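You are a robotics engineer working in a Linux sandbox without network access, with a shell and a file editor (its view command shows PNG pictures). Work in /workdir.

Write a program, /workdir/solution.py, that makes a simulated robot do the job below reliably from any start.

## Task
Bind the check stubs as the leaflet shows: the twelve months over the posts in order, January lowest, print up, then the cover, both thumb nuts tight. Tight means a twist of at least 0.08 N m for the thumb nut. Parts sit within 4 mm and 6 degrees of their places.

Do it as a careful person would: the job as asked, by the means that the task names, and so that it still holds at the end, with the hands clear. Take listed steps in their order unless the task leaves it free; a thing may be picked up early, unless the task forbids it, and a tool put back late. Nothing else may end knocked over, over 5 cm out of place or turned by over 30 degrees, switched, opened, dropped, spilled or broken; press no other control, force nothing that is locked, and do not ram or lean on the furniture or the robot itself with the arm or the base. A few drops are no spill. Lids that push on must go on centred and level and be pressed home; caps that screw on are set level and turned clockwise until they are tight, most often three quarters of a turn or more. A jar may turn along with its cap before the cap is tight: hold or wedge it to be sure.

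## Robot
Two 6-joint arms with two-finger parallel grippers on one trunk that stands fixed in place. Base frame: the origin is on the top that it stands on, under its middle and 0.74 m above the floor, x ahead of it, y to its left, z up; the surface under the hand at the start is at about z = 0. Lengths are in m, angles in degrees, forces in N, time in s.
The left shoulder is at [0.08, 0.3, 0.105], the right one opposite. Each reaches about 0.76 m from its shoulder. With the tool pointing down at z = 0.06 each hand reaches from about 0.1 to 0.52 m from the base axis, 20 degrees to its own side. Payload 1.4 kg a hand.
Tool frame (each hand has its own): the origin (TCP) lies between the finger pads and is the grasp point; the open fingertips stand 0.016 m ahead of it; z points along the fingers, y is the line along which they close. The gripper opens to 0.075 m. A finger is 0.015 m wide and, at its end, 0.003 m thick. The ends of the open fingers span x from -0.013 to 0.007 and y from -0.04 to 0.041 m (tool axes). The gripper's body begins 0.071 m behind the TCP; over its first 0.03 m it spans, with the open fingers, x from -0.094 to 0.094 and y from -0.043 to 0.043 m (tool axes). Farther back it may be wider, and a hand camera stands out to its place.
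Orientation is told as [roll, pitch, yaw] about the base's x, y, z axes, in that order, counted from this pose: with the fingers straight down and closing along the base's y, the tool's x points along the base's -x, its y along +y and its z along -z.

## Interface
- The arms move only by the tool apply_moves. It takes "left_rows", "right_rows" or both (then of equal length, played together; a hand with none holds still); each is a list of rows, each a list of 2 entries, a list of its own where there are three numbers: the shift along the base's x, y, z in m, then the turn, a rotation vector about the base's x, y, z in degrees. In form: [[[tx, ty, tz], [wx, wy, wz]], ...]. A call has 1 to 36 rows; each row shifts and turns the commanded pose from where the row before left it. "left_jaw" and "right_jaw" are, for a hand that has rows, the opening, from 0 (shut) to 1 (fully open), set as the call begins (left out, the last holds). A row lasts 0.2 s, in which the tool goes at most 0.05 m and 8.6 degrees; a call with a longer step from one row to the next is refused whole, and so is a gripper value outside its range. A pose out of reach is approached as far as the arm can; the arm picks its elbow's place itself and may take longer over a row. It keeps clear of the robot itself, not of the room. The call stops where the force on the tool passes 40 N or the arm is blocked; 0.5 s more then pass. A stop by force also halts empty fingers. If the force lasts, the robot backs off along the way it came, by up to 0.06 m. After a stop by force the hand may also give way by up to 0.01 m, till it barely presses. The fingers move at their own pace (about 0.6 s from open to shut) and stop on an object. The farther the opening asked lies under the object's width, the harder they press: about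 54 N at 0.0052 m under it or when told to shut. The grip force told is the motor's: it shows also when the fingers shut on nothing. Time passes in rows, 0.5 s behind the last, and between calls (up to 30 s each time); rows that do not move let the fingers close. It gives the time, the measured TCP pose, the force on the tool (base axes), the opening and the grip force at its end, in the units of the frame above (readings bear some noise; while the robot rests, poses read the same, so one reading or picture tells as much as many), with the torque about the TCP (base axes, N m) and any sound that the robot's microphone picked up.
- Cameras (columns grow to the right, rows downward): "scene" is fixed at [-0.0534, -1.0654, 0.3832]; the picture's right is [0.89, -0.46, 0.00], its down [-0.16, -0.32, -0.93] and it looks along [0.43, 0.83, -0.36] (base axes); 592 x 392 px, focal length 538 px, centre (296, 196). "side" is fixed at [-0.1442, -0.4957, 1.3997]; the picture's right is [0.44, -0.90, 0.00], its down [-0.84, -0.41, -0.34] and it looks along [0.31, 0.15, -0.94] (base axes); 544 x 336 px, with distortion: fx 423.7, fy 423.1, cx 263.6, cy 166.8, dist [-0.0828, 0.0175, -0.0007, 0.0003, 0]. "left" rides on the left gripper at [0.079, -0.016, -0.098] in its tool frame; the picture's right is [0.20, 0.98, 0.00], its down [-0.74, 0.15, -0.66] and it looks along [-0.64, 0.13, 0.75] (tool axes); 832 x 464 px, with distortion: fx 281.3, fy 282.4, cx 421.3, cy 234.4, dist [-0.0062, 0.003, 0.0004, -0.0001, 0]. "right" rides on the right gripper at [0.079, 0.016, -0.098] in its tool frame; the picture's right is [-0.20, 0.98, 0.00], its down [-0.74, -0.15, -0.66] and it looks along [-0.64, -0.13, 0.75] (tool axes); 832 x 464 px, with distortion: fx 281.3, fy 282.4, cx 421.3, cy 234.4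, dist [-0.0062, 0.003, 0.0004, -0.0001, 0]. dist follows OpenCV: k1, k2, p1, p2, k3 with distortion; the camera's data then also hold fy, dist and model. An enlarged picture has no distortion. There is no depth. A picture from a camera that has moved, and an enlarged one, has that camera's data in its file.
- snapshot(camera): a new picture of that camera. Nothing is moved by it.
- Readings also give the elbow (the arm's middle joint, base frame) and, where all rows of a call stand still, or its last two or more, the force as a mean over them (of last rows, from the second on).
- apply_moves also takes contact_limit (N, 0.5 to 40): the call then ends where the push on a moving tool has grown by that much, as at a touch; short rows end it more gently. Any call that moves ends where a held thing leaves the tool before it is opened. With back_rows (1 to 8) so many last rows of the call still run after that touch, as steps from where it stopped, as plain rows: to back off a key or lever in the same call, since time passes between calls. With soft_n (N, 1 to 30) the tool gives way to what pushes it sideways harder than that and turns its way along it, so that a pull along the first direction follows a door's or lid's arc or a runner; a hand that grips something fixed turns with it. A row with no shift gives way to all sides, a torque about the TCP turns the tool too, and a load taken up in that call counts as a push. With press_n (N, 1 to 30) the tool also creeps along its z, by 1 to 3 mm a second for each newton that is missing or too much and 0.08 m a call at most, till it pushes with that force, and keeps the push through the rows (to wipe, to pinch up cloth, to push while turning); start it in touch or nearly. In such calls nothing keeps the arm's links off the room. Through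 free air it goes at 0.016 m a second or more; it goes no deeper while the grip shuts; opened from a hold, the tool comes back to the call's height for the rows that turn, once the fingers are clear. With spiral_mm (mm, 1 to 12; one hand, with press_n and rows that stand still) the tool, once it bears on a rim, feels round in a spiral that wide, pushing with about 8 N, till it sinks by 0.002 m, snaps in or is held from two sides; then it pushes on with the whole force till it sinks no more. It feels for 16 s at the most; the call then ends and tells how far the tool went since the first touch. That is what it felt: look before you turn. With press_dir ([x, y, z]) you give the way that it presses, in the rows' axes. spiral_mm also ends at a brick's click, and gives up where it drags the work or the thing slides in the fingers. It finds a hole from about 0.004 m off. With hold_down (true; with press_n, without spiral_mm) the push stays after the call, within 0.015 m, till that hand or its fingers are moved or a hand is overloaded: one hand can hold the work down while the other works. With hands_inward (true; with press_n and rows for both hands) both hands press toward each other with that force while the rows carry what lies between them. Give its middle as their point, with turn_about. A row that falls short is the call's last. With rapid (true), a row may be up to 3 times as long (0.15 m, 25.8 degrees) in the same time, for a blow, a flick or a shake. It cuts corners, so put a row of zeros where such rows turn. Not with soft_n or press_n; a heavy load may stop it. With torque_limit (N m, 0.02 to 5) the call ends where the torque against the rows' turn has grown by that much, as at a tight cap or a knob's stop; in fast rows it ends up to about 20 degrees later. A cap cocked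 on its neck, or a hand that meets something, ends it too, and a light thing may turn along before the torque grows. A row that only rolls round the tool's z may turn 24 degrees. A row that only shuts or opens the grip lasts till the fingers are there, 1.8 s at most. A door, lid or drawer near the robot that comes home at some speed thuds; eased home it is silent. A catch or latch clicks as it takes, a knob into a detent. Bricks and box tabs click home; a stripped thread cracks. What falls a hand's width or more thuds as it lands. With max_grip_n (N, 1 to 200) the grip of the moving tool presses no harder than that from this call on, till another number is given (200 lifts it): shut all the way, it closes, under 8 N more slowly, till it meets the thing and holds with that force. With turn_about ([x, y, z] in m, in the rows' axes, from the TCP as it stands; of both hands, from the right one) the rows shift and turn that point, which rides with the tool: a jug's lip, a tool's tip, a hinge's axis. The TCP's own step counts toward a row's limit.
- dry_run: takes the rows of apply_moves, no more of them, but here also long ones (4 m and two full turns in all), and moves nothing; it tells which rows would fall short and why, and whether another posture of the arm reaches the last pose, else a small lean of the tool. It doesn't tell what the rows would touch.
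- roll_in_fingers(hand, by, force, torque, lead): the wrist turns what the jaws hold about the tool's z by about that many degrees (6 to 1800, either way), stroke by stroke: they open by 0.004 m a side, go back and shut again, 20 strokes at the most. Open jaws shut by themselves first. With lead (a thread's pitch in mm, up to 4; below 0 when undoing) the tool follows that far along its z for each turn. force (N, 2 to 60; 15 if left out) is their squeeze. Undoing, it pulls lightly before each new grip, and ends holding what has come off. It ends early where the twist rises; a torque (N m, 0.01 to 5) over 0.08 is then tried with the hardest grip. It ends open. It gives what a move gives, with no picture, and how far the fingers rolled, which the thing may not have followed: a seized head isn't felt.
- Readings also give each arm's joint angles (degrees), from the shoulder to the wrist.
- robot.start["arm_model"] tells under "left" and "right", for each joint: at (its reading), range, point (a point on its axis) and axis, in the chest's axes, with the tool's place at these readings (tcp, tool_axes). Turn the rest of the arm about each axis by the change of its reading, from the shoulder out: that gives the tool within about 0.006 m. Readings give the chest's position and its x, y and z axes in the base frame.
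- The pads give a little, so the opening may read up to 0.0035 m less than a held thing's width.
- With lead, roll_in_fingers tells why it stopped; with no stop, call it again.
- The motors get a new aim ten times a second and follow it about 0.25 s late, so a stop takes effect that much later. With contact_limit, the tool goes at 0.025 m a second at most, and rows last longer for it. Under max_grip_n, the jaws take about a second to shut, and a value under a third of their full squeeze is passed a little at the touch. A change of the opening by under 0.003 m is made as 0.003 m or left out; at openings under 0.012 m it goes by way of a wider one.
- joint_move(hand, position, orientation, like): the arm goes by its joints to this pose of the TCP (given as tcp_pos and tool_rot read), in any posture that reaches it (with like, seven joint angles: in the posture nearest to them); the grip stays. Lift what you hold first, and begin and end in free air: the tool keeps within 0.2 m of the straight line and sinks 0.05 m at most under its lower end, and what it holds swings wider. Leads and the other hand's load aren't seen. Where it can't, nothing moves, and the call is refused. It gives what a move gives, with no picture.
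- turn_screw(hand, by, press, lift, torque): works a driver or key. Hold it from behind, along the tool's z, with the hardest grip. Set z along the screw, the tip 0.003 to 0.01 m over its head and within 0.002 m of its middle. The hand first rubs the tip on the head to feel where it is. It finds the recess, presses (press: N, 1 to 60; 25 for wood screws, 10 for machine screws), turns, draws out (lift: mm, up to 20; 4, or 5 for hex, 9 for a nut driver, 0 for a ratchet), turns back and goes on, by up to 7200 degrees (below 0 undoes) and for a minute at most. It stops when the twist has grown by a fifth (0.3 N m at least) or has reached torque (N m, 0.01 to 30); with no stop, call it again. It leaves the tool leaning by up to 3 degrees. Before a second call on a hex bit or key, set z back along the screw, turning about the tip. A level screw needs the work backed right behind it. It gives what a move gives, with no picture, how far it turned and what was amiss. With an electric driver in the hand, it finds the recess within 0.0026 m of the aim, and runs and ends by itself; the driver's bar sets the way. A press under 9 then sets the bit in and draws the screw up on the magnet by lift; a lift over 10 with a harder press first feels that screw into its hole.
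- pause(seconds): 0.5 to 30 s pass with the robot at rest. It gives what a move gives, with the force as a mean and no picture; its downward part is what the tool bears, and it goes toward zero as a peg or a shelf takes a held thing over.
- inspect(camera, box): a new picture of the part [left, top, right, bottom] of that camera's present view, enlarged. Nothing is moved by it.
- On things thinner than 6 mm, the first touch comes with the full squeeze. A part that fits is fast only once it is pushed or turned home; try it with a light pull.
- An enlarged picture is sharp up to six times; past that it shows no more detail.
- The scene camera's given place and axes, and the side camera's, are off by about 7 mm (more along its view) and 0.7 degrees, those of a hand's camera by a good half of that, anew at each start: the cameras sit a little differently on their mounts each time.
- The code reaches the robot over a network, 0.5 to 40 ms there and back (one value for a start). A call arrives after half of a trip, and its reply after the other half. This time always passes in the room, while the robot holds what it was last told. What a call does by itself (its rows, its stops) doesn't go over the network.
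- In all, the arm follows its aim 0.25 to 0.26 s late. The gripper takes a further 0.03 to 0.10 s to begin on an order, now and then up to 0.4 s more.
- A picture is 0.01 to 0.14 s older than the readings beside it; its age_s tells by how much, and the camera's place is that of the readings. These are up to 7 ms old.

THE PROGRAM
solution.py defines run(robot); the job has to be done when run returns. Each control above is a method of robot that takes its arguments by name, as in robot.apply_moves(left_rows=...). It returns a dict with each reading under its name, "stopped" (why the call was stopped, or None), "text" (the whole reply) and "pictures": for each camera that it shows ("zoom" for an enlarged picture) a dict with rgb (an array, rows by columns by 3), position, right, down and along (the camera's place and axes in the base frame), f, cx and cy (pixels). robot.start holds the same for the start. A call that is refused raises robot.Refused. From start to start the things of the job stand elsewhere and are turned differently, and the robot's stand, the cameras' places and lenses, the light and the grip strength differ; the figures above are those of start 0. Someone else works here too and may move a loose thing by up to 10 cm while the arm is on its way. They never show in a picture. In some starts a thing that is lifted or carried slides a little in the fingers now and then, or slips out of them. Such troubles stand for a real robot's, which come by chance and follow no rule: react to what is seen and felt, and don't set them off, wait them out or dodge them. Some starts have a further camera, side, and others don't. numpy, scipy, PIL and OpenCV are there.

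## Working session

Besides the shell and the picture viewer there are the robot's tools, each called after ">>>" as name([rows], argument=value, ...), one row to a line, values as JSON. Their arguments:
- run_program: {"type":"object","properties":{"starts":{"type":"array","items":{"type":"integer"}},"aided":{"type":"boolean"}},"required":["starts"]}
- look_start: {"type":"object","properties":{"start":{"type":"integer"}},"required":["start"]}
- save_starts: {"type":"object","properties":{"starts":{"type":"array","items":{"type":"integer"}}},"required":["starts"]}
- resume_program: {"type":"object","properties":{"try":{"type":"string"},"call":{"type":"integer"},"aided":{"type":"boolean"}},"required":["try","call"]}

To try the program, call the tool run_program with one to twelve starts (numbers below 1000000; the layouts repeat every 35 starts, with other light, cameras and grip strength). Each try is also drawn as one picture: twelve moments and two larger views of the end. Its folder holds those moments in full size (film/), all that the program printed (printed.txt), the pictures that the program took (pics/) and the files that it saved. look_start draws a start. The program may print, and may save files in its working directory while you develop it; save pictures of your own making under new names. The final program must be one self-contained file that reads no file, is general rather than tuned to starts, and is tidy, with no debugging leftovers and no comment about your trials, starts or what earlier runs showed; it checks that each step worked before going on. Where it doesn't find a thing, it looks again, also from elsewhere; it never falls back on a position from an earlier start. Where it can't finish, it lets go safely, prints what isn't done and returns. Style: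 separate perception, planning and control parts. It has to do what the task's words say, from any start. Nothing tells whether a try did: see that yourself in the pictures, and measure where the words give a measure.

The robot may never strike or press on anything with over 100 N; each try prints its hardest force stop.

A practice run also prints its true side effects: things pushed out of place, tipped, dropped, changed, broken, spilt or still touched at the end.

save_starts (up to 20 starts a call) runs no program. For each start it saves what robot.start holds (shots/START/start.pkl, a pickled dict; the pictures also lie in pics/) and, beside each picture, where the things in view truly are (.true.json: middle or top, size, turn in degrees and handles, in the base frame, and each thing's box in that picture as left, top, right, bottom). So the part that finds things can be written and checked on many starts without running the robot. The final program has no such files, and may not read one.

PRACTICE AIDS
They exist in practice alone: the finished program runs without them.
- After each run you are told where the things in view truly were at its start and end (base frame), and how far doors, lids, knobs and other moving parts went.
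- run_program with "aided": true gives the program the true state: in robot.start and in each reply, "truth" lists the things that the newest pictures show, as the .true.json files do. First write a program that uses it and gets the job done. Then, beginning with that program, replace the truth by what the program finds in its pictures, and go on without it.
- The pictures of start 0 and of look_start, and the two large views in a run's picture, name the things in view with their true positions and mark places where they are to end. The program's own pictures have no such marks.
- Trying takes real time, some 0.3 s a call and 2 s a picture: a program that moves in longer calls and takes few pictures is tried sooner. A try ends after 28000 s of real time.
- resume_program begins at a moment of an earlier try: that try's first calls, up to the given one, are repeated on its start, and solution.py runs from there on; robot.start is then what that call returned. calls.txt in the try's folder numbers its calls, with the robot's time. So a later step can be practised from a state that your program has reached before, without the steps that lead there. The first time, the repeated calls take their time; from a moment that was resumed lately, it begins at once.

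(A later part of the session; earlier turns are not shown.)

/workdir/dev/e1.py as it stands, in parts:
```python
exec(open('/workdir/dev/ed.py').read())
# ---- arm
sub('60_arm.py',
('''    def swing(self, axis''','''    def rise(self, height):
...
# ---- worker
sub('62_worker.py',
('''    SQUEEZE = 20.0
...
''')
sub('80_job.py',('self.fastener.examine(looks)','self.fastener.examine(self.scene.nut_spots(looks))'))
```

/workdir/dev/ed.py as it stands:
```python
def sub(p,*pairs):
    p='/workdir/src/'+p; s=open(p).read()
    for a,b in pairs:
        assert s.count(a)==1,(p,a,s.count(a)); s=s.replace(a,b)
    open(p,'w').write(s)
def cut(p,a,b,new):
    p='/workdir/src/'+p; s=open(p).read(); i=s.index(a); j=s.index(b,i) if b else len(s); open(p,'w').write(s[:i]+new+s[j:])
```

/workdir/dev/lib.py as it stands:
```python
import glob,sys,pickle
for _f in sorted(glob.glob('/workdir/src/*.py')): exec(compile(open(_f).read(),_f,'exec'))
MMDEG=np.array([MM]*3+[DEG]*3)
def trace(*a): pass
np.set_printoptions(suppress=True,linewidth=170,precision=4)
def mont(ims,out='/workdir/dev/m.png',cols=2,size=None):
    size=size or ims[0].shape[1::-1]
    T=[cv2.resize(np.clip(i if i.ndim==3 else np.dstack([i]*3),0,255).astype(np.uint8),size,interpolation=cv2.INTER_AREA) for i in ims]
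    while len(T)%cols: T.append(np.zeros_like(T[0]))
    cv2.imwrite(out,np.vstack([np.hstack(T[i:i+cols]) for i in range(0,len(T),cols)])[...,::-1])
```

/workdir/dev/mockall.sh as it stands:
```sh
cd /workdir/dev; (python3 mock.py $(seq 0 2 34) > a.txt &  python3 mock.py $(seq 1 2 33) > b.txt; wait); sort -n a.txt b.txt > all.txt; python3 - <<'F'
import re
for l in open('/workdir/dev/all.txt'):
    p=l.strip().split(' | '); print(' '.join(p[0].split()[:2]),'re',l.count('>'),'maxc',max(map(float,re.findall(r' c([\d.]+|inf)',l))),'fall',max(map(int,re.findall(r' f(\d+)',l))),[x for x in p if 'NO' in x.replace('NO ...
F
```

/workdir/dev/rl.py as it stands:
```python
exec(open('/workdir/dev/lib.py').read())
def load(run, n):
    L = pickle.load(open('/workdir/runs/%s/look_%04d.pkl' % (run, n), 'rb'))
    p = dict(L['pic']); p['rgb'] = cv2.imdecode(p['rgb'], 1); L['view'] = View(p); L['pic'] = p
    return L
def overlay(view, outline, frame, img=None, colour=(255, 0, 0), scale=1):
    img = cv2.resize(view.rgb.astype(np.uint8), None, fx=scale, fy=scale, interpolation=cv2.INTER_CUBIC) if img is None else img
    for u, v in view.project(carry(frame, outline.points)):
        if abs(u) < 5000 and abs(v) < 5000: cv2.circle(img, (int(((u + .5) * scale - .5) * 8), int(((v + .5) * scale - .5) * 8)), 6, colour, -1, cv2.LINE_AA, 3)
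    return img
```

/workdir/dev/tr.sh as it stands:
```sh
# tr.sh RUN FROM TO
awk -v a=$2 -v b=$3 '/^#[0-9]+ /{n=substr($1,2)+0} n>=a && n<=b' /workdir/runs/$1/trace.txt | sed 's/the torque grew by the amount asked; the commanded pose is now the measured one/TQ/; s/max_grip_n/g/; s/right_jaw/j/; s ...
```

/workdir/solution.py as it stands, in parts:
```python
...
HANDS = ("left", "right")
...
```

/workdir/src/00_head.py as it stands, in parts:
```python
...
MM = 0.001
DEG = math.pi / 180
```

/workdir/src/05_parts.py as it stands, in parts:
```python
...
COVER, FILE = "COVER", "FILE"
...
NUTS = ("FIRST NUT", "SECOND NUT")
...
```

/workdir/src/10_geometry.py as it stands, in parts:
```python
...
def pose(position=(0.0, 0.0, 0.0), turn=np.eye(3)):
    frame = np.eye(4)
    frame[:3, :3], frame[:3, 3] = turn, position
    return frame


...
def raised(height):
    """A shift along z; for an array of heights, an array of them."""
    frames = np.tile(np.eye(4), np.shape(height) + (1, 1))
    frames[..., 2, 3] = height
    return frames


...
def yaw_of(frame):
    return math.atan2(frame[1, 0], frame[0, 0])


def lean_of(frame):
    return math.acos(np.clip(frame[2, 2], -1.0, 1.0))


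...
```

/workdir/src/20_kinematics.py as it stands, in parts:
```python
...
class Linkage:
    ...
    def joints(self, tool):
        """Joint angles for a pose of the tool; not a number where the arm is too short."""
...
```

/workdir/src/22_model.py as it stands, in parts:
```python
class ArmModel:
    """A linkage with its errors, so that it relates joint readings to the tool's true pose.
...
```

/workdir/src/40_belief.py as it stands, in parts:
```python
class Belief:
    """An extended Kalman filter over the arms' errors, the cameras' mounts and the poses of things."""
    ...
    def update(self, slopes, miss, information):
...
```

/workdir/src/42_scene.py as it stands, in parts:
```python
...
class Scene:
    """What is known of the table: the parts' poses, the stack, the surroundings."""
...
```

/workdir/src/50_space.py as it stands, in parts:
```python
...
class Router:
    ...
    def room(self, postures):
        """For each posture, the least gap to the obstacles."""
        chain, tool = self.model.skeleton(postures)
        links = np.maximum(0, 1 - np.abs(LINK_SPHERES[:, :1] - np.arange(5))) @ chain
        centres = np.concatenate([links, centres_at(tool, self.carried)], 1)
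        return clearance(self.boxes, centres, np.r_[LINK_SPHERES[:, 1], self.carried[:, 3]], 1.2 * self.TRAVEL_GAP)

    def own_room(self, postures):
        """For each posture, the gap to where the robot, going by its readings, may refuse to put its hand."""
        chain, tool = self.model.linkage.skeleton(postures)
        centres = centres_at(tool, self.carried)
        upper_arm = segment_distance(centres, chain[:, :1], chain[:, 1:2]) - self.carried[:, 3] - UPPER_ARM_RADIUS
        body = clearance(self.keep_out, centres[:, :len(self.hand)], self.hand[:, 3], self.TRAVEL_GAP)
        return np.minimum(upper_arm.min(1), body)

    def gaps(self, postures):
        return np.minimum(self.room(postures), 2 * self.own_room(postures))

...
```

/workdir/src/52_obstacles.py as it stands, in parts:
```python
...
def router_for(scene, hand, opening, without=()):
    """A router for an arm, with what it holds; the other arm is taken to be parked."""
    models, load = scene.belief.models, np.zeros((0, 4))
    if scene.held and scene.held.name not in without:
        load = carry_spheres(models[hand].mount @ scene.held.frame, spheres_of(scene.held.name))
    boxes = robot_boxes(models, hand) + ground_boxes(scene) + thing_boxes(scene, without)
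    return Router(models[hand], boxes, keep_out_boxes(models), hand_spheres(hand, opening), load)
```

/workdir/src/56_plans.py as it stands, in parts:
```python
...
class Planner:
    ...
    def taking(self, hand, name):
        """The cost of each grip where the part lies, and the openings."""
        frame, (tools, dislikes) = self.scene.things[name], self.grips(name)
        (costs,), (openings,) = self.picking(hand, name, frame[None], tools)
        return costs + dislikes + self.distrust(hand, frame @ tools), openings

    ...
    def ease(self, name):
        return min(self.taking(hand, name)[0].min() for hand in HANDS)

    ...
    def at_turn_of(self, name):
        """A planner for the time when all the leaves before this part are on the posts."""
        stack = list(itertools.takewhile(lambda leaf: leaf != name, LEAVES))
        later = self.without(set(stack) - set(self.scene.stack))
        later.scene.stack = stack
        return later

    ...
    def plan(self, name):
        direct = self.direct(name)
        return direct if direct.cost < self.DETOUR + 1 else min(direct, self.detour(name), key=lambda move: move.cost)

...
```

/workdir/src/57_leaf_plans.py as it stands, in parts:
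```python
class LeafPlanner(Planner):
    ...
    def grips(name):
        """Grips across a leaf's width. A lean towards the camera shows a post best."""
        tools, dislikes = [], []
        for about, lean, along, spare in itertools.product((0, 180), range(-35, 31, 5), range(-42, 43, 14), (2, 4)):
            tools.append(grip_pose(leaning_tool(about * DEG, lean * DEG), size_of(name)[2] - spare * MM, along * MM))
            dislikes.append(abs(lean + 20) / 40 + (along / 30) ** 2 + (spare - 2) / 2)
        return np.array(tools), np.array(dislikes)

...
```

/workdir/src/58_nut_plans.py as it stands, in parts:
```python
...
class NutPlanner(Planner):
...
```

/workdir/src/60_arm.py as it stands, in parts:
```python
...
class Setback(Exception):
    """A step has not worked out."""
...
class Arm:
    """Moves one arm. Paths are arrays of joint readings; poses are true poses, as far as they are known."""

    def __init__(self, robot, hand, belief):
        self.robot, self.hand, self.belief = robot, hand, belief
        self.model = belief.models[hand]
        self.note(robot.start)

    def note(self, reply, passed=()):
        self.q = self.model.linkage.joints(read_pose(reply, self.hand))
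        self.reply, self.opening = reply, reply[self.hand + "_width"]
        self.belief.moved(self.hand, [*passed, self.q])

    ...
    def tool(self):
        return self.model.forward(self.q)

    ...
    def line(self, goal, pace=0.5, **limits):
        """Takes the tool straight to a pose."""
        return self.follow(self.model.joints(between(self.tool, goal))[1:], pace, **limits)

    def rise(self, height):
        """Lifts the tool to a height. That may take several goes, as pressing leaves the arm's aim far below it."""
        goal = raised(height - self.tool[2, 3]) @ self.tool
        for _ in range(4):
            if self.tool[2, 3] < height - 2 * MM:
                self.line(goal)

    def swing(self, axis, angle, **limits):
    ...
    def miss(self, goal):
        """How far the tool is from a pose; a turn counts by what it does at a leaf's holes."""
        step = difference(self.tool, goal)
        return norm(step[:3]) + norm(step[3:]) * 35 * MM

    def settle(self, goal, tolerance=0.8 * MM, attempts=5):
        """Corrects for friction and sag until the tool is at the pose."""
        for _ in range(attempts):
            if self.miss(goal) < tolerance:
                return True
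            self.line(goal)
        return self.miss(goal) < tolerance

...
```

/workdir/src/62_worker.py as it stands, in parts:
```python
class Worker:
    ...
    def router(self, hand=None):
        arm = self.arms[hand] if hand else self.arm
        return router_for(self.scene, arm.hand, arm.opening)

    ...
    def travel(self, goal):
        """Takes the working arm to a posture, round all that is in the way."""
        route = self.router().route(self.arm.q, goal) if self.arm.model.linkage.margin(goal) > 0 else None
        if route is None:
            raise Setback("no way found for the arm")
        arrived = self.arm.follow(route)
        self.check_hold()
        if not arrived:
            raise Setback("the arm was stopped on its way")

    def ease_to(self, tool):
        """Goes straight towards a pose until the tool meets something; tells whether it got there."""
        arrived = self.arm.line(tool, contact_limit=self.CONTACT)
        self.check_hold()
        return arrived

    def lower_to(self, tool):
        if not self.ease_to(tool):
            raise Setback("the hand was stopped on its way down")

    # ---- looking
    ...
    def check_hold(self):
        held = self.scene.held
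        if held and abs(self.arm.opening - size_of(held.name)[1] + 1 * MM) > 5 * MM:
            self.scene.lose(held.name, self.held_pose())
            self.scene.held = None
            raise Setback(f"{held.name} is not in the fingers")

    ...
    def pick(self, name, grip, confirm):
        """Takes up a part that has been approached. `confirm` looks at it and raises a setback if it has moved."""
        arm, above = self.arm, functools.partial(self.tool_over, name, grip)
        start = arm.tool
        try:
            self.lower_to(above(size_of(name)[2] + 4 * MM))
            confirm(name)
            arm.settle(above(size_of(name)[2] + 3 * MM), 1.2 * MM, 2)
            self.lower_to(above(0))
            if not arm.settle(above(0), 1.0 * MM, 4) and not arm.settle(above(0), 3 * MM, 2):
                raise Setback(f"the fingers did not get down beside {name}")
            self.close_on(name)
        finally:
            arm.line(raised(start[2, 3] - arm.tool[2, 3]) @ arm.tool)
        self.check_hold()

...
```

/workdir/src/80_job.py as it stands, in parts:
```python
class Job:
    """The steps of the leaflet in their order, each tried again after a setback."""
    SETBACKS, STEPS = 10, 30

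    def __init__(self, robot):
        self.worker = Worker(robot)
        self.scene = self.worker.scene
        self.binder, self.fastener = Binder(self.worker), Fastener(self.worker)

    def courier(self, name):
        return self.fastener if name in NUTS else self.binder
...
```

```bash
cd /workdir; cat > dev/t51.py <<'F'
exec(open('/workdir/dev/rl.py').read())
for run in ('024_start207','024_start177'):
  for f in sorted(glob.glob('/workdir/runs/%s/look_00[2-9]*.pkl'%run)):
    n=int(f[-8:-4]); L=load(run,n)
    t=[x for x in (L['truth'] or []) if 'stub file' in x.get('name','')]
    F=L['things'].get(FILE)
    if n<75: print(run,n,[(x['centre'],x['yaw']) for x in t], None if F is None else (np.round(F[:3,3]/MM,1),round(yaw_of(F)/DEG,1),round(lean_of(F)/DEG,1)))
print(t)
F
python3 dev/t51.py; ls runs/024_start207 | grep -v look_ | head -50; grep -i "stub file" runs/024_start207/*.txt | head
```

```text
024_start207 21 [([0.32, -0.145, 0.081], -90.0), ([0.445, -0.145, 0.01], -92.0)] None
024_start207 23 [([0.32, -0.145, 0.081], -90.0), ([0.445, -0.145, 0.01], -92.0)] None
024_start207 25 [([0.32, -0.145, 0.081], -90.0), ([0.445, -0.145, 0.01], -92.0)] (array([ 319., -145.,   18.]), -90.0, 0.0)
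024_start207 26 [([0.32, -0.145, 0.081], -90.0), ([0.445, -0.145, 0.01], -92.0)] (array([ 320.4, -145.9,   17.3]), -90.2, 0.2)
024_start207 28 [([0.32, -0.145, 0.081], -90.0), ([0.445, -0.145, 0.01], -92.0)] (array([ 320.4, -145.9,   17.3]), -90.2, 0.2)
024_start207 29 [([0.32, -0.145, 0.081], -90.0), ([0.445, -0.145, 0.01], -92.0)] (array([ 320.4, -145.9,   17.3]), -90.2, 0.2)
024_start207 32 [([0.32, -0.145, 0.081], -90.0), ([0.445, -0.145, 0.01], -92.0)] (array([ 320.4, -145.9,   17.3]), -90.2, 0.2)
024_start207 34 [([0.32, -0.145, 0.081], -90.0), ([0.445, -0.145, 0.01], -92.0)] (array([ 320.4, -145.9,   17.3]), -90.3, 0.2)
024_start207 42 [([0.32, -0.145, 0.081], -90.0), ([0.445, -0.145, 0.01], -92.0)] (array([ 320.4, -145.9,   17.3]), -90.3, 0.2)
024_start207 44 [([0.32, -0.145, 0.081], -90.0), ([0.445, -0.145, 0.01], -92.0)] (array([ 320.4, -145.9,   17.3]), -90.3, 0.2)
024_start207 45 [([0.32, -0.145, 0.081], -90.0), ([0.445, -0.145, 0.01], -92.0)] (array([ 320.5, -145.9,   17.3]), -90.3, 0.2)
024_start207 47 [([0.32, -0.145, 0.081], -90.0), ([0.445, -0.145, 0.01], -92.0)] None
024_start207 49 [([0.32, -0.145, 0.081], -90.0), ([0.445, -0.145, 0.01], -92.0)] None
024_start207 50 [([0.32, -0.145, 0.081], -90.0), ([0.445, -0.145, 0.01], -92.0)] (array([ 319., -145.,   18.]), -90.0, 0.0)
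024_start207 52 [([0.32, -0.145, 0.081], -90.0), ([0.445, -0.145, 0.01], -92.0)] (array([ 319.2, -146.1,   17.9]), -90.1, 0.1)
024_start207 58 [([0.32, -0.145, 0.081], -90.0), ([0.445, -0.145, 0.01], -92.0)] (array([ 319.4, -146.2,   18. ]), -90.2, 0.2)
024_start207 60 [([0.32, -0.145, 0.081], -90.0), ([0.445, -0.145, 0.01], -92.0)] (array([ 319.4, -146.1,   17.7]), -90.2, 0.2)
024_start207 67 [([0.32, -0.145, 0.081], -90.0), ([0.445, -0.145, 0.01], -92.0)] (array([ 319.5, -146. ,   17.7]), -90.2, 0.2)
024_start207 69 [([0.32, -0.145, 0.081], -90.0), ([0.445, -0.145, 0.01], -92.0)] (array([ 319.5, -146. ,   17.6]), -90.2, 0.2)
024_start207 73 [([0.32, -0.145, 0.081], -90.0), ([0.445, -0.145, 0.01], -92.0)] (array([ 319.4, -145.9,   17.7]), -90.2, 0.1)
024_start177 21 [([0.32, -0.145, 0.081], -90.0), ([0.445, -0.145, 0.01], -92.0)] None
024_start177 23 [([0.32, -0.145, 0.081], -90.0), ([0.445, -0.145, 0.01], -92.0)] None
024_start177 25 [([0.32, -0.145, 0.081], -90.0), ([0.445, -0.145, 0.01], -92.0)] (array([ 319., -145.,   18.]), -90.0, 0.0)
024_start177 26 [([0.32, -0.145, 0.081], -90.0), ([0.445, -0.145, 0.01], -92.0)] (array([ 319., -145.,   18.]), -90.0, 0.0)
024_start177 28 [([0.32, -0.145, 0.081], -90.0), ([0.445, -0.145, 0.01], -92.0)] (array([ 319., -145.,   18.]), -90.0, 0.0)
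024_start177 29 [([0.32, -0.145, 0.081], -90.0), ([0.445, -0.145, 0.01], -92.0)] (array([ 319., -145.,   18.]), -90.0, 0.0)
024_start177 32 [([0.32, -0.145, 0.081], -90.0), ([0.445, -0.145, 0.01], -92.0)] (array([ 319., -145.,   18.]), -90.0, 0.0)
024_start177 34 [([0.32, -0.145, 0.081], -90.0), ([0.445, -0.145, 0.01], -92.0)] (array([ 319., -145.,   18.]), -90.0, 0.0)
024_start177 41 [([0.32, -0.145, 0.081], -90.0), ([0.445, -0.145, 0.01], -92.0)] (array([ 319., -145.,   18.]), -90.0, 0.0)
024_start177 43 [([0.32, -0.145, 0.081], -90.0), ([0.445, -0.145, 0.01], -92.0)] (array([ 319., -145.,   18.]), -90.0, 0.0)
024_start177 44 [([0.32, -0.145, 0.081], -90.0), ([0.445, -0.145, 0.01], -92.0)] (array([ 319., -145.,   18.]), -90.0, 0.0)
024_start177 46 [([0.32, -0.145, 0.081], -90.0), ([0.445, -0.145, 0.01], -92.0)] None
024_start177 48 [([0.32, -0.145, 0.081], -90.0), ([0.445, -0.145, 0.01], -92.0)] None
024_start177 49 [([0.32, -0.145, 0.081], -90.0), ([0.445, -0.145, 0.01], -92.0)] (array([ 321., -145.,   18.]), -90.0, 0.0)
024_start177 51 [([0.32, -0.145, 0.081], -90.0), ([0.445, -0.145, 0.01], -92.0)] (array([ 320.5, -145.1,   18. ]), -90.1, 0.1)
024_start177 57 [([0.32, -0.145, 0.081], -90.0), ([0.446, -0.144, 0.01], -92.0)] (array([ 320.6, -145.1,   17.9]), -90.0, 0.1)
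024_start177 60 [([0.32, -0.145, 0.081], -90.0), ([0.446, -0.144, 0.01], -92.0)] (array([ 320.6, -145.2,   17.9]), -90.0, 0.1)
024_start177 62 [([0.32, -0.145, 0.081], -90.0), ([0.446, -0.144, 0.01], -92.0)] (array([ 320.6, -145.2,   17.9]), -90.0, 0.1)
024_start177 68 [([0.32, -0.145, 0.081], -90.0), ([0.446, -0.144, 0.01], -92.0)] (array([ 320.6, -145.2,   17.9]), -90.1, 0.1)
024_start177 70 [([0.32, -0.145, 0.081], -90.0), ([0.446, -0.144, 0.01], -92.0)] (array([ 320.6, -145.2,   17.9]), -90.1, 0.1)
024_start177 73 [([0.32, -0.145, 0.081], -90.0), ([0.446, -0.144, 0.01], -92.0)] (array([ 320.6, -144.9,   18.2]), -90.0, 0.1)
[{'name': 'stub file', 'centre': [0.32, -0.145, 0.081], 'size': [0.13, 0.075, 0.149], 'yaw': -90.0, 'tilt': 0, 'foot_top_z': [0.006, 0.155]}, {'name': 'stub file cover', 'centre': [0.446, -0.144, 0.01], 'size': [0.109, 0.054, 0.008], 'yaw': -92.0, 'tilt': 0, 'foot_top_z': [0.006, 0.014]}]
calls.txt
film
film.png
pics
printed.txt
solution.py
start.pkl
state_140.pkl
state_146.pkl
state_171.pkl
state_197.pkl
state_231.pkl
state_262.pkl
state_29.pkl
state_304.pkl
state_333.pkl
state_357.pkl
state_383.pkl
state_413.pkl
state_443.pkl
state_45.pkl
state_475.pkl
state_49.pkl
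state_506.pkl
state_512.pkl
state_518.pkl
state_524.pkl
state_534.pkl
state_536.pkl
state_538.pkl
state_540.pkl
state_542.pkl
state_544.pkl
state_55.pkl
state_84.pkl
state_90.pkl
state_92.pkl
trace.txt
```

```bash
cd /workdir; bash dev/tr.sh 024_start207 505 548 210 | grep -v "^follow\|^saw"
```

```text
#505 snapshot right
#506 r apply 3 d [ 0.5 -1. 18.4] t 627 [ 321.6 -145.2 185.6] F [-1.6, -0.6, -0.5] T [-0.03, -0.04, 0.0] w 67.0 0.1 
on posts 0 0.947 269 [ 0.8 1. -0.79 -0.04 0.06 -0.34] COVER
CHECKPOINT call 506 stack 13 real 925 s
MOVE FIRST NUT 3.75 right [ 0.26 0. -0.97] [-3.11 0. 7.97] 0.0322 False 
#507 r apply 1 {'g': 200, 'j': 0.42933333333333334} d [0. 0. 0.] t 628 [ 321.7 -145.3 185.6] F [-1.2, -1.2, -0.6] T [-0.01, -0.02, -0.02] w 32.1 0.1 
#508 r apply 14 d [-187.4 -84.6 -118.2] t 631 [ 135.7 -227.9 70. ] F [0.9, -0.3, 0.6] T [-0.03, 0.04, 0.01] w 32.1 0 
#509 snapshot right
#510 inspect right [338, 104, 490, 188]
#511 r apply 4 {'contact_limit': 14.0} d [ -1.7 -0.7 -30.5] t 632 [ 135.3 -227.7 68.3] F [1.8, -0.2, 0.7] T [0.04, 0.02, 0.06] w 32.1 0 ["right hand out of reach, approached as far as the arm can: row 1 (row 1:
#512 r apply 1 d [ 0. -0. 1.7] t 633 [ 134.2 -228.5 68.8] F [0.9, 0.6, -0.3] T [0.02, 0.02, 0.03] w 32.1 0.1 
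SETBACK the hand was stopped on its way down
CHECKPOINT call 512 stack 13 real 932 s
MOVE FIRST NUT 4.48 right [ 0. 0. -1.] [0. 0. 7.1] 0.0322 [ 0.42 -0.14 0.02] 
#513 r apply 1 {'g': 200, 'j': 0.42933333333333334} d [0. 0. 0.] t 635 [ 134.2 -228.5 68.8] F [1.0, -0.1, -0.7] T [0.02, 0.01, -0.02] w 32.1 0 
#514 r apply 6 d [ 3. -2.6 -4. ] t 636 [ 140.5 -231.6 66.6] F [0.0, 1.6, 1.3] T [-0.02, 0.01, -0.01] w 32.1 0.1 
#515 snapshot right
#516 inspect right [347, 121, 493, 203]
#517 r apply 4 {'contact_limit': 14.0} d [ -3.7 1.2 -29.8] t 638 [ 136.9 -231.3 45.6] F [0.6, 0.4, 0.3] T [-0.03, -0.02, 0.01] w 32.1 0 ["right hand out of reach, approached as far as the arm can: row 3 (row 3:
#518 r apply 3 d [ 0.2 -0.3 20.9] t 639 [ 137.2 -231.5 65. ] F [-2.0, -0.4, -1.5] T [-0.01, -0.04, 0.04] w 32.1 0 
SETBACK the hand was stopped on its way down
CHECKPOINT call 518 stack 13 real 939 s
MOVE FIRST NUT 5.05 right [-0.15 0.09 -0.98] [ 1.8 -1.04 6.66] 0.0322 [ 0.42 -0.18 0.02] 
#519 r apply 1 {'g': 200, 'j': 0.42933333333333334} d [0. 0. 0.] t 641 [ 137.5 -231.6 65. ] F [-0.4, -0.3, -1.1] T [-0.03, 0.0, -0.03] w 32.1 0.1 
#520 r apply 5 d [ 0.2 -1.6 -1.8] t 643 [ 136.5 -232.4 64.3] F [-1.7, -0.2, -0.1] T [-0.03, 0.0, 0.06] w 32.1 0 
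#521 snapshot right
#522 inspect right [355, 143, 495, 221]
#523 r apply 4 {'contact_limit': 14.0} d [ 0.3 -0.4 -28.7] t 644 [ 137.4 -232.8 56. ] F [-0.4, 0.9, 0.1] T [-0.01, 0.02, 0.0] w 32.1 0.1 ["right hand out of reach, approached as far as the arm can: row 2 (row 2
#524 r apply 2 d [ 0.1 -0.1 8.2] t 645 [ 136.8 -233.2 62.2] F [-0.4, 0.1, 0.3] T [-0.02, -0.01, -0.02] w 32.1 0 
SETBACK the hand was stopped on its way down
CHECKPOINT call 524 stack 13 real 946 s
MOVE FIRST NUT 5.46 right [-0.34 0. -0.94] [4.1 0. 6.81] 0.0322 [ 0.42 -0.14 0.02] 
#525 r apply 1 {'g': 200, 'j': 0.42933333333333334} d [0. 0. 0.] t 647 [ 136.9 -233.2 62.2] F [0.0, 0.9, 0.4] T [0.02, 0.03, -0.04] w 32.1 0 
#526 r apply 7 d [1.8 1.7 1. ] t 649 [ 138.5 -231. 64.3] F [-1.4, -1.2, 0.2] T [0.04, 0.0, -0.04] w 32.1 0.2 
#527 snapshot right
#528 inspect right [356, 153, 495, 230]
#529 r apply 4 {'contact_limit': 14.0} d [ -0.3 -0.3 -29.1] t 651 [ 147.8 -227.1 46.3] F [-2.4, -0.7, 6.6] T [-0.02, 0.08, -0.02] w 32.1 0.1 
#530 inspect right [335, 136, 491, 223]
#531 r apply 3 d [-11. -4.4 -13. ] t 652 [ 167.6 -221.3 31.7] F [-5.2, -3.1, 11.0] T [0.08, -0.2, -0.02] w 32.1 0 
#532 r apply 5 d [-30.6 -10.4 1.6] t 653 [ 167.3 -220.2 31.5] F [-4.5, -5.8, 15.6] T [0.13, -0.39, 0.02] w 32.1 0.1 ["right hand out of reach, approached as far as the arm can: row 4 (row 4: the arm would meet 
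#533 r apply 5 {'contact_limit': 14.0} d [-30.7 -11.2 -14.2] t 654 [ 169. -219.3 30.9] F [-5.2, -6.1, 15.1] T [0.1, -0.41, -0.01] w 32.1 0.2 ["right hand out of reach, approached as far as the arm can: row 2 (r
#534 r apply 4 d [ 0.4 -0.3 33.5] t 655 [ 169.1 -219.3 30.9] F [-5.0, -5.4, 16.2] T [0.14, -0.4, -0.01] w 32.1 0.1 ["right hand out of reach, approached as far as the arm can: row 1 (row 1: the arm would meet t
SETBACK the hand was stopped on its way down
CHECKPOINT call 534 stack 13 real 981 s
MOVE FIRST NUT 6.18 right [ 0.26 0. -0.97] [-3.11 0. 7.97] 0.0322 False 
#535 r apply 1 {'g': 200, 'j': 0.42933333333333334} d [0. 0. 0.] t 657 [ 169. -219.2 30.8] F [-5.1, -4.6, 14.8] T [0.18, -0.38, 0.0] w 32.1 0 
#536 r apply 6 d [-37.3 -10.2 35.7] t 658 [ 168.9 -219.2 30.8] F [-5.3, -4.5, 15.0] T [0.19, -0.43, -0.02] w 32.1 0.1 ["right hand out of reach, approached as far as the arm can: row 1 (row 1: the arm would mee
SETBACK the arm was stopped on its way
CHECKPOINT call 536 stack 13 real 991 s
MOVE FIRST NUT 6.3 right [-0.3 0.17 -0.94] [ 3.55 -2.05 6.81] 0.0322 [ 0.33 -0.03 0.02] 
#537 r apply 1 {'g': 200, 'j': 0.42933333333333334} d [0. 0. 0.] t 659 [ 168.8 -219.2 30.7] F [-3.7, -4.6, 15.8] T [0.15, -0.42, 0.03] w 32.1 0 
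#538 r apply 7 d [-32.6 -15.5 31.3] t 660 [ 168.8 -219.1 30.7] F [-5.4, -4.0, 15.7] T [0.16, -0.4, 0.0] w 32.1 0.3 ["right hand out of reach, approached as far as the arm can: row 2 (row 2: the arm would meet t
SETBACK the arm was stopped on its way
CHECKPOINT call 538 stack 13 real 1003 s
MOVE FIRST NUT 6.5 right [ 0. 0. -1.] [0. 0. 7.1] 0.0322 [ 0.38 -0.05 0.02] 
#539 r apply 1 {'g': 200, 'j': 0.42933333333333334} d [0. 0. 0.] t 662 [ 168.6 -219.1 30.6] F [-4.6, -5.1, 16.1] T [0.13, -0.38, -0.02] w 32.1 0 
#540 r apply 22 d [-34.4 -7.7 34.3] t 663 [ 168.6 -219.1 30.6] F [-4.9, -4.2, 14.9] T [0.14, -0.39, -0.01] w 32.1 0.2 ["right hand out of reach, approached as far as the arm can: row 1 (row 1: the arm would mee
SETBACK the arm was stopped on its way
CHECKPOINT call 540 stack 13 real 1015 s
MOVE FIRST NUT 7.15 right [-0.33 0.09 -0.94] [ 3.96 -1.06 6.81] 0.0322 [ 0.42 -0.14 0.02] 
#541 r apply 1 {'g': 200, 'j': 0.42933333333333334} d [0. 0. 0.] t 664 [ 168.5 -219. 30.5] F [-4.7, -5.4, 15.6] T [0.17, -0.37, 0.01] w 32.1 0.1 
#542 r apply 5 d [-31.6 -14.3 31.7] t 665 [ 168.5 -218.9 30.7] F [-4.6, -4.5, 14.4] T [0.14, -0.4, 0.05] w 32.1 0.1 ["right hand out of reach, approached as far as the arm can: row 1 (row 1: the arm would meet 
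SETBACK the arm was stopped on its way
CHECKPOINT call 542 stack 13 real 1024 s
MOVE FIRST NUT 7.58 right [-0.24 0.24 -0.94] [ 2.9 -2.9 6.81] 0.0322 [ 0.38 -0.05 0.02] 
#543 r apply 1 {'g': 200, 'j': 0.42933333333333334} d [0. 0. 0.] t 667 [ 168.4 -218.9 30.6] F [-4.6, -3.8, 15.4] T [0.12, -0.4, -0.01] w 32.1 0.1 
#544 r apply 9 d [-33.1 -17. 31.3] t 667 [ 168.3 -218.9 30.6] F [-4.6, -3.9, 14.4] T [0.14, -0.38, -0.03] w 32.1 0.1 ["right hand out of reach, approached as far as the arm can: row 2 (row 2: the arm would meet
SETBACK the arm was stopped on its way
CHECKPOINT call 544 stack 13 real 1034 s
MOVE FIRST NUT 7.7 right [ 0.17 0. -0.98] [-2.08 0. 7.81] 0.0322 False 
#545 r apply 1 {'g': 200, 'j': 0.42933333333333334} d [0. 0. 0.] t 669 [ 168.2 -218.9 30.5] F [-5.7, -4.6, 15.7] T [0.13, -0.36, 0.01] w 32.1 0 
#546 r apply 6 d [-35.4 -11. 35.3] t 670 [ 168.1 -218.9 30.5] F [-4.5, -5.4, 14.8] T [0.14, -0.43, 0.02] w 32.1 0.2 ["right hand out of reach, approached as far as the arm can: row 1 (row 1: the arm would meet 
SETBACK the arm was stopped on its way
#547 r apply 21 d [ 139. -196.3 270.4] t 671 [ 168. -218.9 30.5] F [-3.8, -3.5, 14.9] T [0.14, -0.44, -0.02] w 32.1 0.2 ["right hand out of reach, approached as far as the arm can: row 1 (row 1: the arm would m
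#548 r apply 21 d [ 139.1 -196.3 270.4] t 671 [ 168. -219. 30.3] F [-5.0, -3.9, 14.8] T [0.17, -0.41, -0.03] w 32.1 0.1 ["right hand out of reach, approached as far as the arm can: row 1 (row 1: the arm would m
```

```bash
cd /workdir; cat > /tmp/e.py <<'F'
exec(open('/workdir/dev/ed.py').read())
sub('60_arm.py',
('''        goal = raised(height - self.tool[2, 3]) @ self.tool
        for _ in range(4):
            if self.tool[2, 3] < height - 2 * MM:
                self.line(goal)
''','''        for _ in range(4):
            if self.tool[2, 3] < height - spare:
                self.line(raised(height - self.tool[2, 3]) @ self.tool)
'''),
('def rise(self, height):','def rise(self, height, spare=2 * MM):'),
('''        """Corrects for friction and sag until the tool is at the pose."""
        for _ in range(attempts):
            if self.miss(goal) < tolerance:
                return True
            self.line(goal)
''','''        """Corrects for friction and sag until the tool is at the pose, but does not force it there."""
        corrected = 0.0
        for _ in range(attempts):
            corrected += math.dist(self.tool[:3, 3], goal[:3, 3])
            if self.miss(goal) < tolerance or corrected > self.LEASH:
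                break
            self.line(goal)
'''),
('''as far as they are known."""

''','''as far as they are known."""
    LEASH = 15 * MM

'''))
sub('62_worker.py',
('''        if not arrived:
            raise Setback("the arm was stopped on its way")
''','''        if not arrived:
            self.disengage()
            raise Setback("the arm was stopped on its way")

    def disengage(self):
        """Takes a short step to where there is more room, trying until the robot allows one."""
        tools = np.array([pose(step) @ self.arm.tool for step in itertools.product((-15 * MM, 0, 15 * MM), repeat=3) if any(step)])
        for index in np.argsort(-self.router().gaps(np.nan_to_num(self.arm.model.joints(tools))))[:10]:
            if self.arm.line(tools[index], contact_limit=self.CONTACT):
                return
'''),
('''        if not self.ease_to(tool):
            raise Setback("the hand was stopped on its way down")
''','''        if not self.ease_to(tool) or self.arm.miss(tool) > 10 * MM:
            raise Setback("the hand was stopped on its way down")
'''),
('''            arm.line(raised(start[2, 3] - arm.tool[2, 3]) @ arm.tool)
        self.check_hold()''','''            arm.rise(start[2, 3], 8 * MM)
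        self.check_hold()'''))
sub('80_job.py',('SETBACKS, STEPS = 10, 30','SETBACKS, STEPS = 16, 40'))
F
python3 /tmp/e.py; cp dev/all.txt dev/all_old.txt; bash dev/mockall.sh
```

```text
0 8s re 1 maxc 3.7 fall 62 []
1 10s re 2 maxc 2.5 fall 55 ['1 10s EARLY COV r-1 a-15 u-10 >']
2 10s re 1 maxc 1.9 fall 74 []
3 12s re 2 maxc 1.1 fall 62 []
4 9s re 1 maxc 2.4 fall 55 ['COV SLID> l+1 a-30 u-5 c0.2 f2']
5 8s re 0 maxc 2.4 fall 62 []
6 8s re 0 maxc 1.9 fall 62 []
7 9s re 1 maxc 0.7 fall 55 []
8 12s re 3 maxc 2.1 fall 55 ['8 12s EARLY COV r+1 a-20 u37 >']
9 11s re 2 maxc 3.2 fall 60 []
10 12s re 2 maxc 1.3 fall 55 ['MAY SLID> l+1 a-25 u-5 c0.1 f30']
11 9s re 1 maxc 2.9 fall 60 ['11 9s EARLY COV l+1 a-5 u26 >']
12 7s re 0 maxc 2.1 fall 55 []
13 8s re 0 maxc 1.4 fall 60 []
14 11s re 2 maxc 0.9 fall 55 []
15 15s re 6 maxc 2.4 fall 55 []
16 8s re 0 maxc 2.8 fall 55 []
17 11s re 2 maxc 1.8 fall 60 ['17 11s EARLY OCT l+1 a20 u32 >', 'EARLY FIR l l-10 >']
18 11s re 2 maxc 0.9 fall 55 []
19 12s re 3 maxc 3.2 fall 74 ['COV SLID> l+1 a-35 u-6 c0.4 f2']
20 11s re 2 maxc 1.4 fall 62 []
21 8s re 0 maxc 2.7 fall 62 []
22 8s re 0 maxc 2.8 fall 62 []
23 8s re 0 maxc 1.8 fall 55 []
24 7s re 0 maxc 3.4 fall 80 []
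25 9s re 1 maxc 2.2 fall 60 []
26 9s re 2 maxc 0.9 fall 60 []
27 7s re 0 maxc 3.7 fall 55 []
28 9s re 1 maxc 0.7 fall 55 []
29 12s re 3 maxc 1.1 fall 60 ['MAY SLID> r-1 a-20 u4 c0.6 f24']
30 8s re 1 maxc 0.9 fall 55 []
31 8s re 1 maxc 1.0 fall 62 []
32 9s re 1 maxc 1.9 fall 74 []
33 10s re 2 maxc 1.9 fall 74 []
34 11s re 3 maxc 1.9 fall 74 []
```

```bash
cd /workdir; grep "^32 " dev/all.txt; diff <(cut -d' ' -f1,3- dev/all_old.txt) <(cut -d' ' -f1,3- dev/all.txt) | grep -c '^>'; cat > dev/t52.py <<'F'
exec(open('/workdir/dev/rl.py').read())
def scene_at(run,call):
    st=pickle.load(open('/workdir/runs/%s/start.pkl'%run,'rb')); S=pickle.load(open('/workdir/runs/%s/state_%d.pkl'%(run,call),'rb'))
    B=Belief({h:ArmModel(st,h) for h in HANDS}); sc=Scene(B); b=S['belief']; B.things.update(b['things']); B.slots,B.covariance,B.postures=b['slots'],b['covariance'],b['postures']
    for h,m in B.models.items(): m.errors,m.mount,m.slack,m.home=b['models'][h]
    vars(sc).update(S['scene']); return sc,st
if __name__=='__main__':
  for call in (29,146,506):
    sc,st=scene_at('024_start207',call); P=NutPlanner(sc)
    for n in NUTS:
        if n not in sc.things: print(call,n,'unknown'); continue
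        print(call,n,sc.things[n][:3,3],'ease',P.ease(n),'later',P.at_turn_of(n).ease(n))
        c,o=P.taking('right',n); tools=P.grips(n)[0]; r=router_for(sc,'right',.032,[n])
        for i in np.argsort(c)[:6]:
            t=sc.things[n]@tools[i]; q=r.model.joints(t)[None]
            print('   ',round(c[i],2),t[:3,2],'own %.1f room %.1f'%(r.own_room(q)[0]/MM,r.room(q)[0]/MM),np.round(q[0]/DEG))
        mv=P.plan(n); print('  plan',mv.cost,mv.spot is not None)
F
python3 dev/t52.py; python3 - <<'F'
import json
for x in json.load(open('/workdir/shots/32/pics/000_scene.true.json')):
    if 'nut' in x['name']: print(x)
F
```

```text
32 9s JAN r+1 a10 u2 c1.9 f74 | FEB r-1 a-20 u4 c0.0 f54 | MAR r-1 a-20 u4 c0.0 f43 | APR l+1 a-35 u-6 c0.4 f44 | MAY r-1 a-20 u4 c0.0 f24 | JUN l+1 a-35 u-6 c0.4 f25 | JUL r+1 a15 u3 c0.9 f14 | AUG r-1 a-15 u3 c0.4 f2 | SEP r-1 a-20 u4 c0.0 f2 | OCT r-1 a-20 u4 c0.0 f2 | NOV l+1 a-35 u-6 c0.4 f2 | DEC r-1 a-25 u5 c0.1 f2 | COV r-1 a-20 u4 c0.0 f2 | FIR r l0 > r l20 c0.6 m120 Sr20/120 c0.3 | SEC r l35 c1.1 m120 Sr15/120 c0.4
3
29 FIRST NUT [ 0.1343 -0.2343  0.0132] ease 0.3698187205222152 later 0.3698187205222152
    0.37 [-0.      0.0022 -1.    ] own 3.9 room 4.0 [ 26. -30. 151.  58.  -0.  38.]
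    0.5 [-0.085   0.0213 -0.9962] own 10.0 room 3.1 [ 23. -24. 149.  58.  -3.  34.]
    0.67 [-0.1694  0.0402 -0.9847] own 13.7 room 3.0 [ 19. -18. 147.  59.  -6.  31.]
    0.67 [-0.1538  0.0828 -0.9846] own 5.3 room 3.0 [ 13. -22. 149.  59.  -7.  40.]
    0.83 [-0.2525  0.0589 -0.9658] own 15.8 room 3.0 [ 17. -12. 145.  60.  -7.  27.]
    0.83 [-0.2292  0.1223 -0.9657] own 9.2 room 3.0 [ 10. -16. 148.  60.  -9.  36.]
  plan 3.7677525629428494 False
29 SECOND NUT [ 0.253  -0.0806  0.0187] ease 0.0 later 0.0
    0.0 [-0.0643  0.1632 -0.9845] own 22.0 room 3.7 [ 51.   8. 117.  48. -10. -61.]
    0.0 [-0.1039  0.1412 -0.9845] own 22.0 room 3.6 [ 51.   8. 117.  51. -11. -76.]
    0.0 [ 0.025   0.1734 -0.9845] own 22.0 room 3.7 [ 50.   8. 117.  44.  -6. -32.]
    0.0 [-0.0203  0.1742 -0.9845] own 22.0 room 3.7 [ 51.   8. 117.  46.  -8. -46.]
    0.0 [ 0.0686  0.1609 -0.9846] own 22.0 room 3.7 [ 50.   8. 117.  43.  -4. -18.]
    0.0 [ 0.1075  0.1376 -0.9846] own 22.0 room 3.7 [ 49.   8. 117.  43.  -1.  -3.]
  plan 0.5195847137248738 False
146 FIRST NUT [ 0.1347 -0.2341  0.0132] ease 0.33333333333333337 later 0.33333333333333337
    0.33 [ 0.0001  0.002  -1.    ] own 4.2 room 4.0 [ 27. -30. 150.  58.  -0.  38.]
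    0.5 [-0.0849  0.0211 -0.9962] own 10.3 room 3.1 [ 23. -24. 149.  58.  -3.  34.]
    0.67 [-0.1537  0.0826 -0.9847] own 5.5 room 3.0 [ 14. -22. 149.  60.  -7.  39.]
    0.67 [-0.1693  0.0401 -0.9847] own 13.5 room 3.0 [ 20. -18. 147.  59.  -6.  30.]
    0.83 [-0.2524  0.0587 -0.9658] own 15.7 room 3.0 [ 17. -12. 145.  60.  -7.  27.]
    0.83 [-0.2291  0.1221 -0.9657] own 9.4 room 3.0 [ 10. -16. 148.  60.  -9.  35.]
  plan 3.6334615470556195 False
146 SECOND NUT [ 0.2533 -0.0805  0.0187] ease 0.0 later 0.0
    0.0 [-0.1038  0.1411 -0.9845] own 22.0 room 2.5 [ 51.   8. 117.  51. -11. -76.]
    0.0 [ 0.0687  0.1608 -0.9846] own 22.0 room 3.7 [ 50.   8. 117.  43.  -4. -18.]
    0.0 [ 0.1391  0.1049 -0.9847] own 22.0 room 3.7 [ 49.   8. 117.  43.   1.  11.]
    0.0 [ 0.1076  0.1375 -0.9846] own 22.0 room 3.7 [ 49.   8. 117.  43.  -1.  -3.]
    0.0 [-0.0202  0.174  -0.9845] own 22.0 room 3.7 [ 51.   8. 117.  46.  -8. -47.]
    0.0 [-0.0641  0.1631 -0.9845] own 22.0 room 3.7 [ 51.   8. 117.  48. -10. -61.]
  plan 0.5190591168586073 False
506 FIRST NUT [ 0.135  -0.2346  0.0132] ease 0.33333333333333337 later 0.33333333333333337
    0.33 [-0.     0.002 -1.   ] own 4.5 room 4.0 [ 26. -30. 151.  58.  -0.  38.]
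    0.5 [-0.0851  0.0211 -0.9962] own 10.6 room 3.1 [ 22. -24. 149.  58.  -3.  34.]
    0.67 [-0.1538  0.0826 -0.9846] own 5.9 room 3.0 [ 13. -22. 149.  59.  -7.  39.]
    0.83 [-0.2293  0.1221 -0.9657] own 9.9 room 3.1 [ 10. -16. 148.  60.  -9.  35.]
    1.0 [-0.3029  0.1607 -0.9394] own 12.2 room 3.1 [  7. -10. 146.  60. -11.  32.]
    1.0 [-0.3337  0.0769 -0.9395] own 17.8 room 2.4 [ 15.  -6. 143.  61.  -9.  24.]
  plan 3.7503001036093644 False
506 SECOND NUT [ 0.2533 -0.0807  0.0188] ease 0.0 later 0.0
    0.33 [-0.0007  0.0015 -1.    ] own 22.0 room 3.6 [ 55.  15. 110.  53.  -1. -43.]
    0.5 [ 0.0093 -0.0851 -0.9963] own 22.0 room 2.7 [ 56.  18. 106.  57.   2. -41.]
    0.5 [-0.0135 -0.0847 -0.9963] own 22.0 room 2.7 [ 54.  20. 104.  59.   1. -29.]
    0.5 [ 0.0313 -0.0796 -0.9963] own 22.0 room 1.3 [ 58.  16. 110.  56.   3. -55.]
    0.67 [-0.0262 -0.1703 -0.985 ] own 22.0 room 2.6 [ 55.  25.  99.  64.   3. -27.]
    0.67 [ 0.0631 -0.1601 -0.9851] own 22.0 room 2.6 [ 60.  19. 107.  59.   7. -52.]
  plan 1.0833333333333333 FalseTraceback (most recent call last):
  File "<stdin>", line 3, in <module>
TypeError: string indices must be integers, not 'str'
```

```bash
cd /workdir; grep -h "out of reach" runs/02[0-9]_start*/trace.txt | sed 's/.*\[\"//' | sed 's/row [0-9]*//g' | sort | uniq -c | sort -rn | head; grep -c "out of reach" runs/02[2-9]_start*/trace.txt | grep -v ":0"; cat dev/x8.py; ls dev/t4*.py; grep -l keep.npy dev/*.py
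```

```text
     11 left hand out of reach, approached as far as the arm can:  (: the arm would meet the robot's body; short by 0.005 m and 0.0 degrees)"]
      8 left hand out of reach, approached as far as the arm can:  (: the arm would meet the robot's body; short by 0.004 m and 0.0 degrees)"]
      5 right hand out of reach, approached as far as the arm can:  (: the arm would meet the robot's body; short by 0.006 m and 0.0 degrees)"]
      5 right hand out of reach, approached as far as the arm can:  (: the arm would meet the robot's body; short by 0.005 m and 2.0 degrees)"]
      5 right hand out of reach, approached as far as the arm can:  (: the arm would meet the robot's body; short by 0.004 m and 0.0 degrees)"]
      4 right hand out of reach, approached as far as the arm can:  (: the arm would meet the robot's body; short by 0.006 m and 2.0 degrees)"]
      4 right hand out of reach, approached as far as the arm can:  (: the arm would meet the robot's body; short by 0.005 m and 0.0 degrees)"]
      4 right hand out of reach, approached as far as the arm can:  (: the arm would meet the robot's body; short by 0.004 m and 1.0 degrees)"]
      4 left hand out of reach, approached as far as the arm can:  (: the arm would meet the robot's body; short by 0.006 m and 0.0 degrees)"]
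      3 right hand out of reach, approached as far as the arm can:  (: the arm would meet the robot's body; short by 0.008 m and 2.0 degrees)"]
runs/022_start150/trace.txt:25
runs/022_start154/trace.txt:9
runs/022_start157/trace.txt:5
runs/022_start160/trace.txt:10
runs/022_start169/trace.txt:3
runs/024_start179/trace.txt:1
runs/024_start207/trace.txt:15
runs/024_start209/trace.txt:1
runs/025_start207/trace.txt:8

def EXPERIMENT(job):
    import re
    w = job.worker; R = w.robot.r
    for hand, arm in w.arms.items(): arm.follow([posture(hand, w.LIFTED), posture(hand, PARKED)])
    rnd = np.random.default_rng(5)
    hand = 'left'; arm = w.arms[hand]; L = arm.model.linkage; out = []
    nominal = {h: ArmModel(R.start, h) for h in HANDS}
    for m in nominal.values(): m.errors[:] = 0
    router = Router(nominal[hand], robot_boxes(nominal, hand), keep_out_boxes(nominal), hand_spheres(hand, 0.026), np.zeros((0, 4)))
    arm.follow([posture(hand, (0, 30, 75, 75, 0, 0))]); goals = []
    while len(goals) < 500:
        turn = rotation(Z * rnd.uniform(-4, 4)) @ rotation(Y * rnd.uniform(-50, 50) * DEG) @ rotation(X * rnd.normal() * 12 * DEG) @ TOOL_DOWN
        goal = pose((rnd.uniform(-0.02, 0.2), rnd.uniform(-0.3, 0.55), rnd.uniform(0.012, 0.04)), turn)
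        q = L.joints(goal)
        if L.margin(q) > 2 * DEG and -0.04 < router.own_gaps(q[None])[0] < 0.02: goals.append(q)
    K = {}
    for opening in (0.026, 0.065):
        arm.set_jaws(opening); K[opening] = []
        for q in goals:
            up = L.joints(raised(0.07) @ L.forward(q))
            if not L.margin(up) > 0: up = arm.q + 0.7 * (q - arm.q)
            path = np.vstack([np.linspace(arm.q, up, 9)[:-1], np.linspace(up, q, 25)])
            try: r = R.dry_run(**{hand + '_rows': rows_between(L.forward(path)).tolist()})
            except R.Refused as e: continue
            out.append((path, r['text'], opening)); m = re.search(r'\(row (\d+)', r['text']); K[opening].append(int(m[1]) if m else 0)
    pickle.dump(dict(hand=hand, out=out), open('probe.pkl', 'wb'))
    for k, v in K.items(): print(k, v[:40])
dev/t4.py
dev/t40.py
dev/t41.py
dev/t42.py
dev/t43.py
dev/t44.py
dev/t45.py
dev/t46.py
dev/t47.py
dev/t48.py
dev/t49.py
dev/t41.py
```

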